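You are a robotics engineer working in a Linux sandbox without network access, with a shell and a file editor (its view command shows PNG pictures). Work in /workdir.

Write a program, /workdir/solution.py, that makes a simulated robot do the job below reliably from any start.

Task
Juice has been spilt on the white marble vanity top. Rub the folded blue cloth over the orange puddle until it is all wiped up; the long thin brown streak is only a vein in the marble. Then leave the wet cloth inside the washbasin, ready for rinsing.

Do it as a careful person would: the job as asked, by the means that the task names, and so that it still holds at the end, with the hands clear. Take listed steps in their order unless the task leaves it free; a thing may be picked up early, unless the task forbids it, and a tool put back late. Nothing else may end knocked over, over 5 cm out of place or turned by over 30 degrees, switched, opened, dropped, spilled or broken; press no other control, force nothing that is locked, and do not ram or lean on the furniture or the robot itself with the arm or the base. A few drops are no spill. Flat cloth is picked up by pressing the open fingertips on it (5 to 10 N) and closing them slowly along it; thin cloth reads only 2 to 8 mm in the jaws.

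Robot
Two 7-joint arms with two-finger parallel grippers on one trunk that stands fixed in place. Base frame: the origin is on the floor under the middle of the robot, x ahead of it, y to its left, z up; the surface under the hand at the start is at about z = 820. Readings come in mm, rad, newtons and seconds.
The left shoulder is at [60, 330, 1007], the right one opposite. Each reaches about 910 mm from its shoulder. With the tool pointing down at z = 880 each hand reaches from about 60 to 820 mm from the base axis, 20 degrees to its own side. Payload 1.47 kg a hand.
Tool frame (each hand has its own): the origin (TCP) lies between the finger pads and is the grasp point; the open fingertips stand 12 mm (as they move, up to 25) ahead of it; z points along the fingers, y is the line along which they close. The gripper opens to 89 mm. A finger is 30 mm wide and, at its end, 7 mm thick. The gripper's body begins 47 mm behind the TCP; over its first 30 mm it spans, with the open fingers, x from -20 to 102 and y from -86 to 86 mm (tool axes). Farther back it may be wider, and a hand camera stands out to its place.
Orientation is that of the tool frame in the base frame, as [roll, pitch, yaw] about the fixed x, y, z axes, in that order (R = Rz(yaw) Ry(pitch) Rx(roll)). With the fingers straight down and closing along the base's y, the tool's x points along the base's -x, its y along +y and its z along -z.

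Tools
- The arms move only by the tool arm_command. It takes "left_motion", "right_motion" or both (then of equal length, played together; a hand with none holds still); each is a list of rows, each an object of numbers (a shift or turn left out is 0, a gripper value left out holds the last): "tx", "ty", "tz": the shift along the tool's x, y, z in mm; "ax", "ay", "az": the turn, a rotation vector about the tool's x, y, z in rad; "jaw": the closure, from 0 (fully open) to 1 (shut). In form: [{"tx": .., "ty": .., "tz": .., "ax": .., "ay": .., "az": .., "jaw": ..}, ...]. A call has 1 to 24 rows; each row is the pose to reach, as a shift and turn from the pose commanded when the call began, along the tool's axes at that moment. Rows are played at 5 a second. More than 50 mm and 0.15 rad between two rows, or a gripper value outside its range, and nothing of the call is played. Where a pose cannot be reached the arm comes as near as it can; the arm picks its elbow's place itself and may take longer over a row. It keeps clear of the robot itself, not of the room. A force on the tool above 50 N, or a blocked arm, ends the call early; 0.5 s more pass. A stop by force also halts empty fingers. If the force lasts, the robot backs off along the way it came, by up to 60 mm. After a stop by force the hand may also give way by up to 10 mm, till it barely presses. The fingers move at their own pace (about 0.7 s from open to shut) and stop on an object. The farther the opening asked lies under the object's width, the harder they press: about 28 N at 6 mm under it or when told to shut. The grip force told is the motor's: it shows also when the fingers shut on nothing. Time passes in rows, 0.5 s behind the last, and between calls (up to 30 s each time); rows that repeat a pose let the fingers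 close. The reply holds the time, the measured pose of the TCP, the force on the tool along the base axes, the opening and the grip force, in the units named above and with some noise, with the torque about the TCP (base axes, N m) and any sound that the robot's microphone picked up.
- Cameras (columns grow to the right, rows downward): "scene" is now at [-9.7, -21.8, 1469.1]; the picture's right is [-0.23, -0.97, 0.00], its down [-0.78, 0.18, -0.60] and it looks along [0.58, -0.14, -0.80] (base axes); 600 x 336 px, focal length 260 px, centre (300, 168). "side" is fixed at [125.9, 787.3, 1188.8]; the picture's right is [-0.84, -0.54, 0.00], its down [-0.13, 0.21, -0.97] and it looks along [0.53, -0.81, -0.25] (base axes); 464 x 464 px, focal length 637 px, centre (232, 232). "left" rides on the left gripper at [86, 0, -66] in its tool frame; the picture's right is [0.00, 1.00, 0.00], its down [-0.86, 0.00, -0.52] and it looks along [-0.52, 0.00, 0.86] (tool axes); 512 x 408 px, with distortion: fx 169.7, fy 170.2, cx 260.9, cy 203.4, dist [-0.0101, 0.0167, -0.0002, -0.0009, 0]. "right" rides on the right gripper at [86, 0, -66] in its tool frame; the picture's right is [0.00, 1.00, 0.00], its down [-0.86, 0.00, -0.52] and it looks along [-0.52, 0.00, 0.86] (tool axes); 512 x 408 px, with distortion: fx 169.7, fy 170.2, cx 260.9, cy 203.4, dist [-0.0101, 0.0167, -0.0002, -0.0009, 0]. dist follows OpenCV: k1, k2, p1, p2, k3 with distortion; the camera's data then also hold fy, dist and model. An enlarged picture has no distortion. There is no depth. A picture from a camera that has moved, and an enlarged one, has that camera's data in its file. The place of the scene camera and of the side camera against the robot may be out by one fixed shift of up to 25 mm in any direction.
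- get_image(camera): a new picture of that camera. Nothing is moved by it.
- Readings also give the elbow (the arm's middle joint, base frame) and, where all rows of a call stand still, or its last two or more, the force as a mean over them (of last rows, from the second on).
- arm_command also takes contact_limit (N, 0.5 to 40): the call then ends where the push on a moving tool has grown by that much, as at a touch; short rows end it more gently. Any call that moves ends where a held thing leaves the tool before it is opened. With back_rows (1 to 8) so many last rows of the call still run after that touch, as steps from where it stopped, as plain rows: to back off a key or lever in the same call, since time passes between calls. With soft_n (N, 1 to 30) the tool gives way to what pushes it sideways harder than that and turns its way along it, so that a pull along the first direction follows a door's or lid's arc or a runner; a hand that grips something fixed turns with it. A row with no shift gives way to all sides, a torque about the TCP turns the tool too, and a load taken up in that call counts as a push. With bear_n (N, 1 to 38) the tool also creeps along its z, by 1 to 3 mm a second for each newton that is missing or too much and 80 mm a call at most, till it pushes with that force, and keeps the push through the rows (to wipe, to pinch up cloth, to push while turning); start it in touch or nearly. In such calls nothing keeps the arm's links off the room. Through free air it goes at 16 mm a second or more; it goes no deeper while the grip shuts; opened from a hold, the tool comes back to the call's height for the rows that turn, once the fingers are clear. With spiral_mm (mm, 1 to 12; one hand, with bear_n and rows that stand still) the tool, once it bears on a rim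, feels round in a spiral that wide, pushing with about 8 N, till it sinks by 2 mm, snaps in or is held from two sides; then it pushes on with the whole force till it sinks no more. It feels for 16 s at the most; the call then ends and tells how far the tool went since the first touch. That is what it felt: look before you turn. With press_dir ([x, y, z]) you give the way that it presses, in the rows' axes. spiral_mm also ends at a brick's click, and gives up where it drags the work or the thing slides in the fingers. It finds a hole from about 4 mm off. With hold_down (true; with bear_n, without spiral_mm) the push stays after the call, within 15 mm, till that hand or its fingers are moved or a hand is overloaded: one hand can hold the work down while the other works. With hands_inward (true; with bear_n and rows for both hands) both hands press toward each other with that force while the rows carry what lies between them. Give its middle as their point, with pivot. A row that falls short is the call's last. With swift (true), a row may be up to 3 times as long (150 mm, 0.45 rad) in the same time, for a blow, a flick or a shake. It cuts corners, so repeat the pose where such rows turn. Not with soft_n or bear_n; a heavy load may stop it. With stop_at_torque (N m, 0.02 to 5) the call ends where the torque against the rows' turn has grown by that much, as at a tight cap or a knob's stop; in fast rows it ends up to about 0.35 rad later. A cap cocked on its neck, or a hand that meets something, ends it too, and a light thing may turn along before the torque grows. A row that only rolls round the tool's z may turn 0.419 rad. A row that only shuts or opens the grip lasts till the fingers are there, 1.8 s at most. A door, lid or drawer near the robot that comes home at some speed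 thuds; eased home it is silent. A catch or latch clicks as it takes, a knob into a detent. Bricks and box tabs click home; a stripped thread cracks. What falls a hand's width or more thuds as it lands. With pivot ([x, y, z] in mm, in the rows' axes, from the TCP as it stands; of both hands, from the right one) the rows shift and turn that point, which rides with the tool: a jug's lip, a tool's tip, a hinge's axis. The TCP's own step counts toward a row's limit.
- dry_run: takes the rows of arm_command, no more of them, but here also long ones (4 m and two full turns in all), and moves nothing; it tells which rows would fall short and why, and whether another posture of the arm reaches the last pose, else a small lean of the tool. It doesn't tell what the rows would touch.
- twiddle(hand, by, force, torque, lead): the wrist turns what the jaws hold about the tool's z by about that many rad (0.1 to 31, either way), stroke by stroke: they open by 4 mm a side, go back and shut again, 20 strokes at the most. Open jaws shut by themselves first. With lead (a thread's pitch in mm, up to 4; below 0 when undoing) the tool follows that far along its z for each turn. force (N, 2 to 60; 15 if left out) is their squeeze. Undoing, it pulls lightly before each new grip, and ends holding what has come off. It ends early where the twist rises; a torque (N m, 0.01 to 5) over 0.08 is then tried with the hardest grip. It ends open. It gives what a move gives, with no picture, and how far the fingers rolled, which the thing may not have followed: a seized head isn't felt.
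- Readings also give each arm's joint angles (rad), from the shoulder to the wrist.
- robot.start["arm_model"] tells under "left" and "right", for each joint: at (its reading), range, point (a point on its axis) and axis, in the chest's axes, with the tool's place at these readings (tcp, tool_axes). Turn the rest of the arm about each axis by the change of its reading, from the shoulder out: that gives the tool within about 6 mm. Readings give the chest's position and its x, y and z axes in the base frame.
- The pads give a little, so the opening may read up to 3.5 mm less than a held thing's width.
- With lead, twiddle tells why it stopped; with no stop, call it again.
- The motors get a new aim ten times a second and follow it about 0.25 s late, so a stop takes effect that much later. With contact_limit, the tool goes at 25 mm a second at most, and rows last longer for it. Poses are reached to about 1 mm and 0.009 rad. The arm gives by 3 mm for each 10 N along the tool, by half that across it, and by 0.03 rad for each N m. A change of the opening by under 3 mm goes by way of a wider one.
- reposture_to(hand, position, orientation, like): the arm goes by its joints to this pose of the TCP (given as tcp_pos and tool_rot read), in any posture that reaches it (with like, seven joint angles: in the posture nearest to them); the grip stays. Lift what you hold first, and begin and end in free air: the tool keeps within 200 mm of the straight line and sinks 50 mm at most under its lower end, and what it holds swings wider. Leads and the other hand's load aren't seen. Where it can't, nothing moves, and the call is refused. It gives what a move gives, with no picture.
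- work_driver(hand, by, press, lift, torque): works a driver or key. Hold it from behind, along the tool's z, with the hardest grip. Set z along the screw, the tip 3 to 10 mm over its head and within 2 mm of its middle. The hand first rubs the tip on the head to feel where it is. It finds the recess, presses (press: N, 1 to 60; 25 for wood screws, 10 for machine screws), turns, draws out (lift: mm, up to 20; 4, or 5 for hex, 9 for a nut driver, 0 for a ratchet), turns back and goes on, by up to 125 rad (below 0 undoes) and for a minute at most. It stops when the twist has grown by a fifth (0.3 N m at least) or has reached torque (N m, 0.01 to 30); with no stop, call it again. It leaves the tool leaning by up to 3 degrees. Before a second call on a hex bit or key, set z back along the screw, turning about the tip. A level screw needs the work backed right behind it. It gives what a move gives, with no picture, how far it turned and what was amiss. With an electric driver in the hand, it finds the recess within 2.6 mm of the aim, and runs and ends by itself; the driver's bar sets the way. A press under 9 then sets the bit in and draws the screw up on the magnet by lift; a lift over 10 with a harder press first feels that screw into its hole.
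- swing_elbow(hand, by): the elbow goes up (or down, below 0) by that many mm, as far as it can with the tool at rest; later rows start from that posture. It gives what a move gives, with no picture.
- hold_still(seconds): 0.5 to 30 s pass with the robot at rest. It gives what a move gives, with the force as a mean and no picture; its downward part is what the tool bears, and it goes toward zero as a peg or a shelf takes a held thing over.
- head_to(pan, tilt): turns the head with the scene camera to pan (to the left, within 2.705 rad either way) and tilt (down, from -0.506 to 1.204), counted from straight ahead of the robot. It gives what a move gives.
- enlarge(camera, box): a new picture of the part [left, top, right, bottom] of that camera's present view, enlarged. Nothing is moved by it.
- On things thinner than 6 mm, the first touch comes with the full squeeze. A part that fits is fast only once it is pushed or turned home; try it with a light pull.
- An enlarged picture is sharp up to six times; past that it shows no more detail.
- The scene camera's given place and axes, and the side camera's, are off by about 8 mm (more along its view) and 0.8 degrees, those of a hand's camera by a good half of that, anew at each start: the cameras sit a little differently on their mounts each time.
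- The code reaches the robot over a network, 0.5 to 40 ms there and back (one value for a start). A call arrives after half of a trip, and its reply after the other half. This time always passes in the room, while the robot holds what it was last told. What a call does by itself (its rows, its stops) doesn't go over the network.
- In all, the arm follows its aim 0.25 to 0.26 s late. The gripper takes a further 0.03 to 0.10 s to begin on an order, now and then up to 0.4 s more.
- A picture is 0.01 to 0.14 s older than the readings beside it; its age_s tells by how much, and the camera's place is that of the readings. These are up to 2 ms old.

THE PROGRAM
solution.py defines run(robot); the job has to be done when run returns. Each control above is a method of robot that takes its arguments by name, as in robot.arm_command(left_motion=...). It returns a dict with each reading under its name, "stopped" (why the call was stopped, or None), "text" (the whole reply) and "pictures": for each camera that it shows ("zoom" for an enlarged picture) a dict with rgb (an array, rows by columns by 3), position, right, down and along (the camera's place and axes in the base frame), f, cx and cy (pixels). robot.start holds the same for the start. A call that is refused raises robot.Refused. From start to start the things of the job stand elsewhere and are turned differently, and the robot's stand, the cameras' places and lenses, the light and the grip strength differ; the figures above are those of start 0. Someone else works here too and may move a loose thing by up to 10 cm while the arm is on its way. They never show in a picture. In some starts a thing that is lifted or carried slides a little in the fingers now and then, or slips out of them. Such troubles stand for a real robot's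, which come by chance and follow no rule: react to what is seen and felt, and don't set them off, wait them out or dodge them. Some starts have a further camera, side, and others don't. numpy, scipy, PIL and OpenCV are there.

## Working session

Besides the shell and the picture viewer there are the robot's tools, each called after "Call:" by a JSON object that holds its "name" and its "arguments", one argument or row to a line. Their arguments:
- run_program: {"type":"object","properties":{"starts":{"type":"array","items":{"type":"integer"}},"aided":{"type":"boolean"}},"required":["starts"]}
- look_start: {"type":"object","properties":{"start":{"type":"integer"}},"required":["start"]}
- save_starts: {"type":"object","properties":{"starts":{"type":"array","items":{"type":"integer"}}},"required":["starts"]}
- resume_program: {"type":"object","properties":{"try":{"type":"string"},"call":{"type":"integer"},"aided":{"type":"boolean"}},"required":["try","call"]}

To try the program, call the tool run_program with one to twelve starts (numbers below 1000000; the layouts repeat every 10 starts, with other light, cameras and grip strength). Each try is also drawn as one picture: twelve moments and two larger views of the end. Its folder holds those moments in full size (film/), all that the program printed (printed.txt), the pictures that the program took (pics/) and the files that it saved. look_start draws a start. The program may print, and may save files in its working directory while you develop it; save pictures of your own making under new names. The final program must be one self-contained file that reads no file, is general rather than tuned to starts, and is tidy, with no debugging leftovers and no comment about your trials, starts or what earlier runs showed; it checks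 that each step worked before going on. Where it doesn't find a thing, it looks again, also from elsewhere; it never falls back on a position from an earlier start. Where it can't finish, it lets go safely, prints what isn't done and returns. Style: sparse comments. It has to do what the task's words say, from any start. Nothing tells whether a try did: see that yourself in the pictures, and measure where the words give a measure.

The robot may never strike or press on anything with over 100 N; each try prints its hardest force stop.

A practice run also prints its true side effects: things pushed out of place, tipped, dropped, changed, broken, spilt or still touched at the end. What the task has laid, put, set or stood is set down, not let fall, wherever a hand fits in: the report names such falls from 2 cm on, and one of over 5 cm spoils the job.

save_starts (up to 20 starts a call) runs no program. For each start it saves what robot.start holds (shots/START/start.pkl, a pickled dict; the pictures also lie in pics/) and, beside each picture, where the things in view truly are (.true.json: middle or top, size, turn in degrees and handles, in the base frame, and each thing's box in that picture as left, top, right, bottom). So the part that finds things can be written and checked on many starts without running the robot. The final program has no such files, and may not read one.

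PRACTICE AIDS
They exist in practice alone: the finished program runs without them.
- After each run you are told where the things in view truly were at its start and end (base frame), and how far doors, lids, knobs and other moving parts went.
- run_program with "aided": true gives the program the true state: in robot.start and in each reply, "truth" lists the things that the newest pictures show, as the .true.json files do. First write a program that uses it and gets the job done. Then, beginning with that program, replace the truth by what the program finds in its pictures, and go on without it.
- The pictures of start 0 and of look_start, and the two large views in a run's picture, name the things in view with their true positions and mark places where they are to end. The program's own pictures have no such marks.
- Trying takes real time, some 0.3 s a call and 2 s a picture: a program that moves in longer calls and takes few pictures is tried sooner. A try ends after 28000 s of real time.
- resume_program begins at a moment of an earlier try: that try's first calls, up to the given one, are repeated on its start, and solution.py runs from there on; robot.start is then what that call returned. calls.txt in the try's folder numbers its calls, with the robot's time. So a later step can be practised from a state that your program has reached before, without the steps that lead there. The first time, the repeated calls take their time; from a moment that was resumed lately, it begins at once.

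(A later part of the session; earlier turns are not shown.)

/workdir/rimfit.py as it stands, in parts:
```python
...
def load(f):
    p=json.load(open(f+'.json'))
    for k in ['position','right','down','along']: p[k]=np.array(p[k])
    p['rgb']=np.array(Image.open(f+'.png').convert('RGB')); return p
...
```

View /workdir/my/a.png

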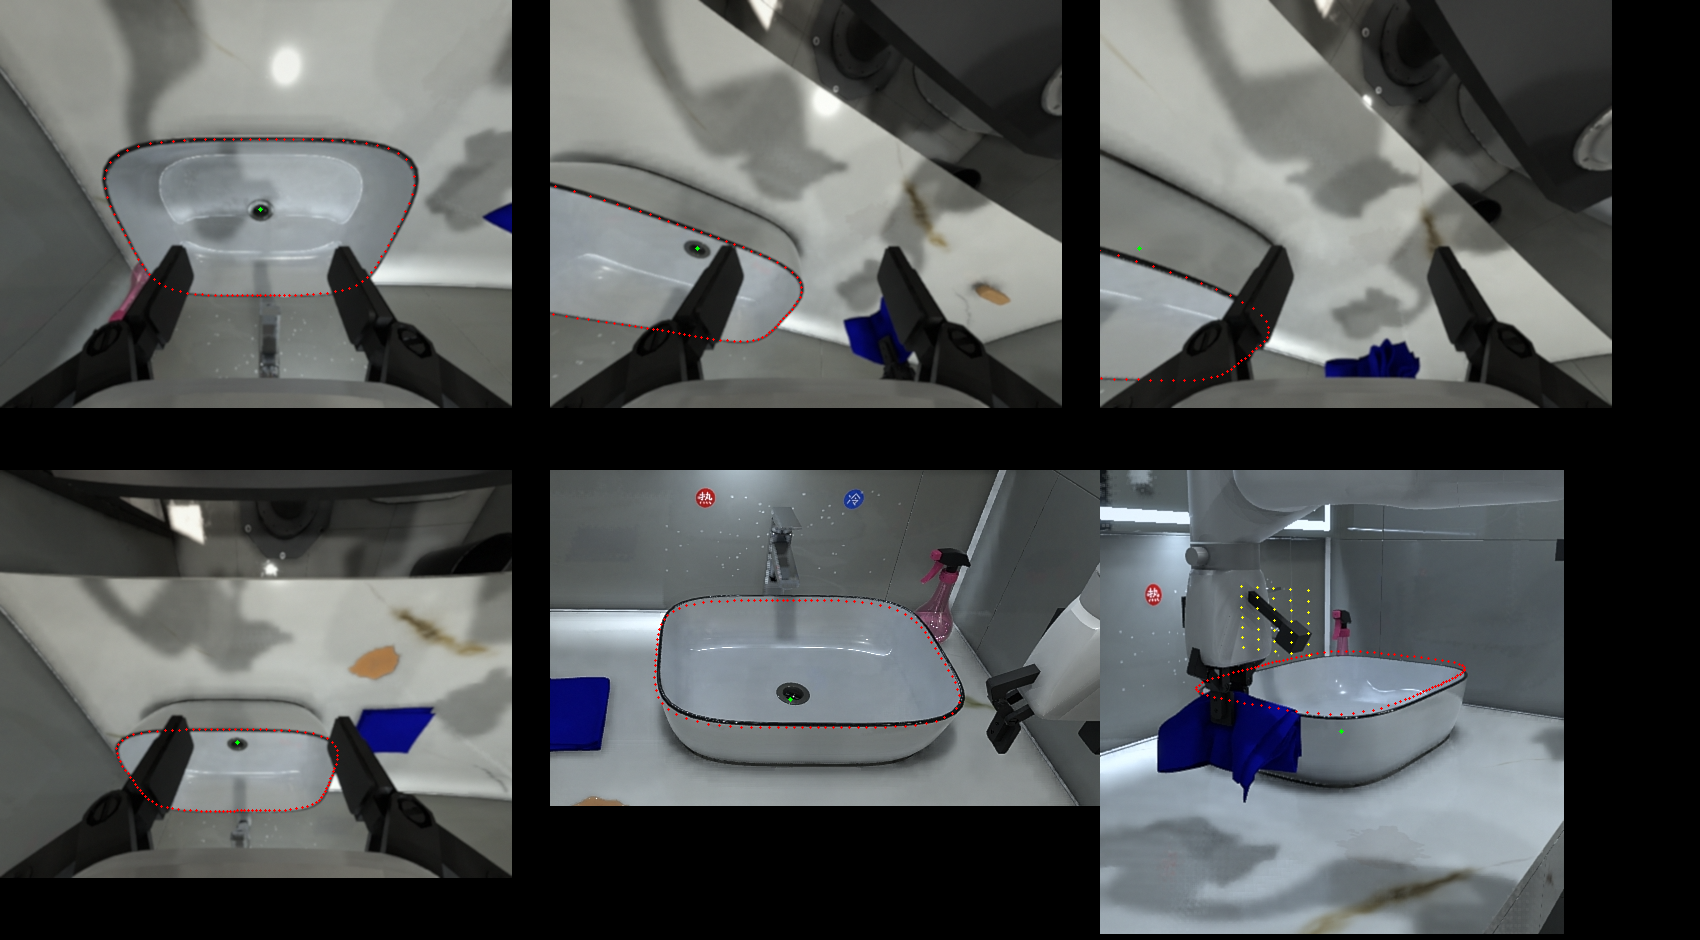

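```bash
cd /workdir; cat > vis.py <<'E'
"""Wipe the juice off the vanity top with the cloth, then leave the cloth in the basin."""
import cv2
import numpy as np
from scipy import ndimage as ndi
from scipy.signal import fftconvolve
from scipy.spatial.transform import Rotation

TOP_Z = 820.0
RIM_HALF = np.array([185.0, 250.0])
RIM_RISE, FLOOR_RISE = 125.0, 18.0
CLOTH_RISE = 12.0

CELL = 2.5
XS, YS = np.arange(120.0, 980.0, CELL), np.arange(-680.0, 780.0, CELL)
GRID = np.stack(np.meshgrid(XS, YS, indexing="ij"), -1)


def unit(angle):
    return np.array([np.cos(angle), np.sin(angle)])


def at_height(xy, z):
    xy = np.asarray(xy, float)
    return np.concatenate([xy, np.broadcast_to(z, xy.shape[:-1])[..., None]], -1)


def cell_value(layer, xy):
    index = (np.asarray(xy) - GRID[0, 0]) / CELL
    return ndi.map_coordinates(layer.astype(np.float32), np.moveaxis(index, -1, 0), order=0)


def distance_to(mask):
    if not mask.any():
        return np.full(mask.shape, 1e4)
    return ndi.distance_transform_edt(~mask) * CELL


def blobs(mask, min_area):
    labels, _ = ndi.label(mask)
    areas = np.bincount(labels.ravel()) * CELL ** 2
    return [labels == k for k in np.argsort(-areas) if k and areas[k] >= min_area]


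def project(pic, points):
    """Pixel coordinates of base-frame points, and whether they fall in the picture."""
    offset = points - pic["position"]
    depth = np.maximum(offset @ pic["along"], 1e-3)
    x, y = (np.clip(offset @ pic[axis] / depth, -3, 3) for axis in ("right", "down"))
    k1, k2, p1, p2, k3 = pic.get("dist", np.zeros(5))
    r2 = x * x + y * y
    gain = 1 + r2 * (k1 + r2 * (k2 + r2 * k3))
    u = pic["cx"] + pic["f"] * (x * gain + 2 * p1 * x * y + p2 * (r2 + 2 * x * x))
    v = pic["cy"] + pic.get("fy", pic["f"]) * (y * gain + 2 * p2 * x * y + p1 * (r2 + 2 * y * y))
    rows, cols = pic["rgb"].shape[:2]
    return u, v, (depth > 1) & (r2 < 4.5) & (u >= 0) & (u <= cols - 1) & (v >= 0) & (v <= rows - 1)


def top_view(pic, z, layer=None):
    """The picture (or a layer made from it) resampled on GRID at height z."""
    u, v, seen = project(pic, at_height(GRID, z))
    layer = pic["rgb"] if layer is None else layer
    view = cv2.remap(layer.astype(np.float32), u.astype(np.float32), v.astype(np.float32), cv2.INTER_LINEAR)
    view[~seen] = 0
    return view, seen


def is_blue(rgb):
    rgb = rgb.astype(np.float32)
    return rgb[..., 2] > 1.7 * rgb[..., :2].max(-1) + 12


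class Basin:
    """A vessel basin whose dark rim is a rounded rectangle."""

    def __init__(self, centre, yaw):
        self.centre = np.asarray(centre, float)
        self.axes = np.array([unit(yaw), unit(yaw + np.pi / 2)])

    def local(self, xy):
        return (np.asarray(xy) - self.centre) @ self.axes.T

    def radius(self, xy):
        """0 at the drain, 1 on the rim."""
        return ((self.local(xy) / RIM_HALF) ** 4).sum(-1) ** 0.25

    def ground(self, xy):
        r = self.radius(xy)
        bowl = np.interp(r, [0, 0.6, 0.8, 0.97], [FLOOR_RISE, FLOOR_RISE + 6, 55, RIM_RISE])
        return TOP_Z + np.where(r < 1.03, bowl, 0)

    def hides(self, eye):
        """The cells that the basin's wall hides from a camera at eye."""
        ground = self.ground(GRID)
        share = np.clip((TOP_Z + RIM_RISE - ground) / np.maximum(eye[2] - ground, 1), 0, 1)
        crossing = GRID + (eye[:2] - GRID) * share[..., None]
        return (self.radius(GRID) < 1.03) != (self.radius(crossing) < 1.03)


def find_basin(pics):
    """Match the rim's outline against thin dark lines; None unless most of it is there."""
    lines = np.zeros(GRID.shape[:2], np.float32)
    for pic in pics:
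        grey = cv2.GaussianBlur(pic["rgb"].astype(np.float32).mean(-1), (0, 0), 0.7)
        around = cv2.morphologyEx(grey, cv2.MORPH_CLOSE, np.ones((9, 9)))
        dark = np.clip(((around - grey) / (around + 20) - 0.06) / 0.2, 0, 1) * (around > 50)
        lines = np.maximum(lines, top_view(pic, TOP_Z + RIM_RISE, dark)[0])
    lines = ndi.gaussian_filter(ndi.maximum_filter(lines, 5), 1.5)
    span = np.arange(-120, 121) * CELL
    patch = np.stack(np.meshgrid(span, span, indexing="ij"), -1)
    best, basin = 0.0, None
    for yaw in np.radians(np.arange(-45, 46, 3)):
        radius = Basin((0, 0), yaw).radius(patch)
        ring, inner = abs(radius - 1) < 0.012, abs(radius - 0.88) < 0.03
        score = fftconvolve(lines, ring / ring.sum() - inner / inner.sum(), mode="same")
        if score.max() > best:
            best, basin = score.max(), Basin(GRID.reshape(-1, 2)[score.argmax()], yaw)
    basin.score = best
    return basin if best > 0.3 else None


def marble_colours(pic, basin):
    """Per cell of the top: how orange it is, its redness within that, and whether it is in plain view."""
    view, seen = top_view(pic, TOP_Z)
    view = cv2.GaussianBlur(view, (0, 0), 0.7)
    seen = ndi.binary_erosion(seen, iterations=2) & (basin.radius(GRID) > 1.03) & ~basin.hides(pic["position"])
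    grey = view.mean(-1)
    pale = seen & (np.ptp(view, axis=-1) < 0.3 * grey) & (grey > 40)
    if not pale.any():
        return np.zeros_like(grey), np.zeros_like(grey), pale
    white = np.median(view[pale & (grey >= np.median(grey[pale]))], axis=0)
    r, g, b = np.moveaxis(view / white, -1, 0)
    seen &= ndi.binary_erosion((r > 0.3) & ~is_blue(view), iterations=2)
    return (r - b) / (r + b + 0.05) * seen, (r - g) / np.maximum(r - b, 0.02), seen


def find_puddle(pic, basin, log=None):
    """The broad orange patch; the vein and the brush are narrower and browner."""
    orange, redness, seen = marble_colours(pic, basin)
    best, puddle = 0.0, None
    for blob in blobs(ndi.binary_opening(orange > 0.17, iterations=2), 1000):
        blob = ndi.binary_fill_holes(blob)
        breadth = 2 * distance_to(~blob).max()
        length = max(cv2.minAreaRect(GRID[blob].astype(np.float32))[1])
        if log is not None: log.append((GRID[blob].mean(0).round(),round(breadth),round(length),np.median(redness[blob]).round(2),np.median(orange[blob]).round(2)))
    return puddle
E
cat > t1.py <<'E'
import pickle,json,time,glob
from vis import *
def truth(i):
    t={}
    for f in glob.glob(f'shots/{i}/pics/*.true.json'):
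        for o in json.load(open(f))['things']: t[o['name']]=o
    return t
if __name__=='__main__':
  for i in range(20):
    s=pickle.load(open(f'shots/{i}/start.pkl','rb')); T=truth(i); bt=np.array(T['basin bowl']['top'][:2])
    out=[]
    for cs in (['right'],['left'],['scene'],['right','left']):
        t=time.process_time(); b=find_basin([s['pictures'][c] for c in cs]); t=time.process_time()-t
        out.append(None if b is None else f'{b.centre-bt} {np.degrees(np.arctan2(*b.axes[0][::-1])):.0f} {b.score:.2f}')
    print(i,out,round(t,2))
    for c in ['left','right','scene']:
        L=[]; find_puddle(s['pictures'][c],b,L); print('    ',c,' | '.join(f'{l[0]-bt} b{l[1]} l{l[2]} r{l[3]:.2f} o{l[4]:.2f}' for l in L))
E
python t1.py
```

```text
0 ['[2.5 2.5] -3 0.42', None, '[15.  -7.5] 0 0.55', '[2.5 2.5] -3 0.43'] 1.33
     left [-268.  347.] b73 l90 r0.54 o0.35 | [-235.  819.] b40 l112 r0.49 o0.29
     right [-264.  346.] b78 l94 r0.52 o0.35
     scene [-252.  339.] b76 l92 r0.54 o0.30
1 ['[0.  2.5] 0 0.51', None, '[-10.  -12.5] 0 0.76', '[-2.5  5. ] -3 0.61'] 1.57
     left [-258.  334.] b73 l90 r0.54 o0.36 | [-320.  692.] b40 l102 r0.49 o0.28
     right [-271.  350.] b78 l95 r0.54 o0.34
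     scene [-280.  330.] b74 l93 r0.54 o0.31 | [-331.  701.] b40 l102 r0.49 o0.27
2 ['[-7.5  2.5] 0 0.49', '[-12.5   5. ] 0 0.37', '[ 25. -20.] 0 0.72', '[-10.   5.] 0 0.70'] 1.59
     left [-270.  336.] b72 l88 r0.55 o0.31 | [-235.  868.] b40 l105 r0.48 o0.28
     right [-264.  337.] b76 l92 r0.53 o0.34
     scene [-248.  328.] b74 l92 r0.53 o0.30 | [-200.  882.] b45 l110 r0.48 o0.28
3 ['[ 2.5 -2.5] 0 0.76', None, '[-7.5  7.5] 0 0.70', '[ 2.5 -2.5] 0 0.73'] 2.42
     left [-271.  336.] b76 l94 r0.54 o0.35 | [-169.  717.] b46 l118 r0.48 o0.27
     right [-267.  343.] b78 l94 r0.54 o0.35 | [-161.  709.] b40 l67 r0.48 o0.26
     scene [-278.  350.] b76 l93 r0.55 o0.31 | [-173.  723.] b45 l102 r0.49 o0.28
4 ['[-2.5 -2.5] 0 0.47', None, '[-7.5 15. ] 0 0.52', '[-5.  0.] 0 0.50'] 1.92
     left [-269.  339.] b76 l93 r0.55 o0.34 | [-228.  824.] b45 l115 r0.49 o0.28
     right [-266.  342.] b78 l94 r0.55 o0.33
     scene [-268.  355.] b73 l90 r0.55 o0.29 | [-217.  834.] b45 l105 r0.49 o0.28
5 ['[-5.  -2.5] 0 0.49', None, '[-10.  -5.] 0 0.84', '[-7.5  2.5] 0 0.47'] 1.6
     left [-268.  345.] b76 l94 r0.55 o0.34 | [-133.  726.] b47 l115 r0.48 o0.27
     right [-266.  331.] b74 l90 r0.54 o0.33
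     scene [-273.  339.] b74 l90 r0.55 o0.30 | [-133.  712.] b50 l102 r0.48 o0.27
6 ['[-10.    2.5] 0 0.45', '[-12.5  -2.5] 0 0.48', '[ 7.5 -7.5] -3 0.66', '[-10.   0.] 0 0.69'] 2.16
     left [-271.  335.] b76 l90 r0.54 o0.34 | [-227.  643.] b45 l107 r0.48 o0.28
     right [-275.  346.] b78 l95 r0.55 o0.34
     scene [-260.  340.] b74 l90 r0.56 o0.28 | [-207.  653.] b45 l100 r0.48 o0.27
7 ['[-5.  -7.5] 3 0.55', None, '[ -5.  -17.5] 0 0.56', '[-5. -5.] 3 0.54'] 1.69
     left [-266.  339.] b74 l90 r0.55 o0.35 | [-269.  703.] b40 l110 r0.49 o0.29
     right [-274.  338.] b78 l94 r0.55 o0.32
     scene [-269.  319.] b74 l90 r0.55 o0.29 | [-269.  680.] b45 l100 r0.49 o0.27
8 ['[-5.   2.5] 0 0.50', '[ 7.5 -5. ] -3 0.44', '[20.  -7.5] 0 0.54', '[0. 0.] 0 0.57'] 2.01
     left [-266.  332.] b76 l92 r0.53 o0.30 | [-221.  610.] b50 l107 r0.48 o0.28
     right [-265.  344.] b75 l92 r0.53 o0.33 | [-220.  609.] b38 l67 r0.48 o0.27
     scene [-248.  338.] b74 l92 r0.54 o0.28 | [-194.  619.] b50 l100 r0.49 o0.27
9 ['[7.5 7.5] 0 0.38', '[-17.5  10. ] -6 0.32', '[-12.5  27.5] 0 0.69', '[5. 5.] 3 0.41'] 1.68
     left [-275.  341.] b76 l94 r0.53 o0.35 | [-416.  716.] b40 l112 r0.48 o0.29
     right [-258.  331.] b74 l92 r0.53 o0.34
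     scene [-282.  364.] b74 l88 r0.54 o0.29 | [-412.  735.] b45 l102 r0.48 o0.28
10 [None, '[-15.   0.] 0 0.37', '[2.5 0. ] -3 0.61', '[-12.5   2.5] 0 0.44'] 2.38
     left [-274.  336.] b76 l92 r0.52 o0.33 | [-228.  821.] b45 l97 r0.47 o0.28
     right [-274.  343.] b75 l92 r0.53 o0.33
     scene [-258.  341.] b75 l92 r0.54 o0.29 | [-203.  836.] b50 l110 r0.48 o0.28
11 ['[-7.5  2.5] 0 0.62', '[-5.   7.5] -3 0.40', '[-2.5 -5. ] 0 0.72', '[-7.5  5. ] 0 0.75'] 2.16
     left [-264.  343.] b76 l92 r0.53 o0.35 | [-321.  714.] b40 l108 r0.49 o0.29
     right [-268.  341.] b76 l92 r0.53 o0.35
     scene [-266.  333.] b74 l88 r0.55 o0.29 | [-316.  698.] b45 l97 r0.49 o0.28
12 ['[ 7.5 -7.5] 0 0.54', '[-2.5 -7.5] 0 0.41', '[10.  0.] 0 0.78', '[  7.5 -10. ] 0 0.73'] 1.86
     left [-273.  329.] b76 l94 r0.55 o0.33 | [-237.  847.] b36 l57 r0.49 o0.28
     right [-260.  344.] b78 l95 r0.55 o0.35
     scene [-258.  346.] b78 l92 r0.55 o0.31 | [-214.  899.] b46 l112 r0.48 o0.29 | [-336.  428.] b20 l75 r0.34 o0.22
13 ['[-7.5 12.5] -3 0.31', '[0. 0.] 0 0.39', '[ 20. -10.] 0 0.60', '[-2.5  5. ] 0 0.52'] 1.88
     left [-265.  333.] b76 l94 r0.55 o0.33 | [-164.  712.] b45 l118 r0.49 o0.28
     right [-269.  328.] b74 l90 r0.54 o0.34
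     scene [-253.  334.] b76 l92 r0.54 o0.31 | [-148.  705.] b50 l102 r0.48 o0.28
14 ['[-2.5  0. ] 0 0.48', '[-5.   2.5] 0 0.41', '[-15.   17.5] 0 0.73', '[-5.   2.5] 0 0.71'] 2.19
     left [-269.  337.] b75 l92 r0.51 o0.32 | [-227.  816.] b45 l115 r0.46 o0.27
     right [-265.  332.] b75 l92 r0.53 o0.34
     scene [-280.  353.] b72 l90 r0.52 o0.29 | [-235.  828.] b45 l102 r0.48 o0.26
15 ['[-10.   -2.5] 0 0.32', '[-10.  10.] -3 0.42', '[ 0.  12.5] 0 0.57', '[-10.    7.5] -3 0.56'] 2.04
     left [-272.  347.] b76 l97 r0.54 o0.34 | [-131.  729.] b50 l112 r0.49 o0.28
     right [-277.  337.] b74 l90 r0.55 o0.33
     scene [-268.  349.] b72 l88 r0.55 o0.28 | [-139.  715.] b45 l90 r0.49 o0.26
16 ['[7.5 0. ] -3 0.48', '[10. -5.] 3 0.45', '[25.   2.5] 0 0.69', '[ 7.5 -5. ] 0 0.58'] 2.19
     left [-267.  334.] b76 l94 r0.53 o0.34 | [-228.  642.] b45 l105 r0.48 o0.27
     right [-268.  340.] b76 l95 r0.52 o0.33 | [-226.  648.] b42 l68 r0.49 o0.26
     scene [-247.  347.] b72 l90 r0.53 o0.28 | [-198.  658.] b45 l100 r0.49 o0.27
17 [None, '[ 0.  -2.5] 0 0.50', '[  7.5 -20. ] 0 0.52', '[ 0.  -2.5] 0 0.53'] 1.85
     left [-271.  338.] b78 l95 r0.53 o0.35 | [-276.  717.] b45 l114 r0.48 o0.28
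     right [-266.  333.] b72 l87 r0.55 o0.33
     scene [-262.  328.] b75 l90 r0.55 o0.28 | [-261.  699.] b45 l102 r0.48 o0.27
18 ['[7.5 0. ] -3 0.47', None, '[-25.  -5.] 0 0.55', '[5. 0.] -3 0.48'] 2.14
     left [-269.  339.] b76 l94 r0.55 o0.34 | [-226.  615.] b50 l108 r0.48 o0.28
     right [-266.  345.] b78 l95 r0.54 o0.33 | [-216.  628.] b45 l80 r0.47 o0.26
     scene [-290.  331.] b72 l85 r0.55 o0.27 | [-245.  601.] b45 l95 r0.48 o0.27
19 ['[-5.  -2.5] 0 0.47', None, '[17.5  7.5] 0 0.60', '[-10.   0.] 0 0.40'] 2.02
     left [-269.  343.] b74 l92 r0.55 o0.35
     right [-271.  337.] b76 l94 r0.55 o0.33
     scene [-257.  349.] b74 l92 r0.55 o0.30 | [-384.  716.] b35 l106 r0.49 o0.29
```

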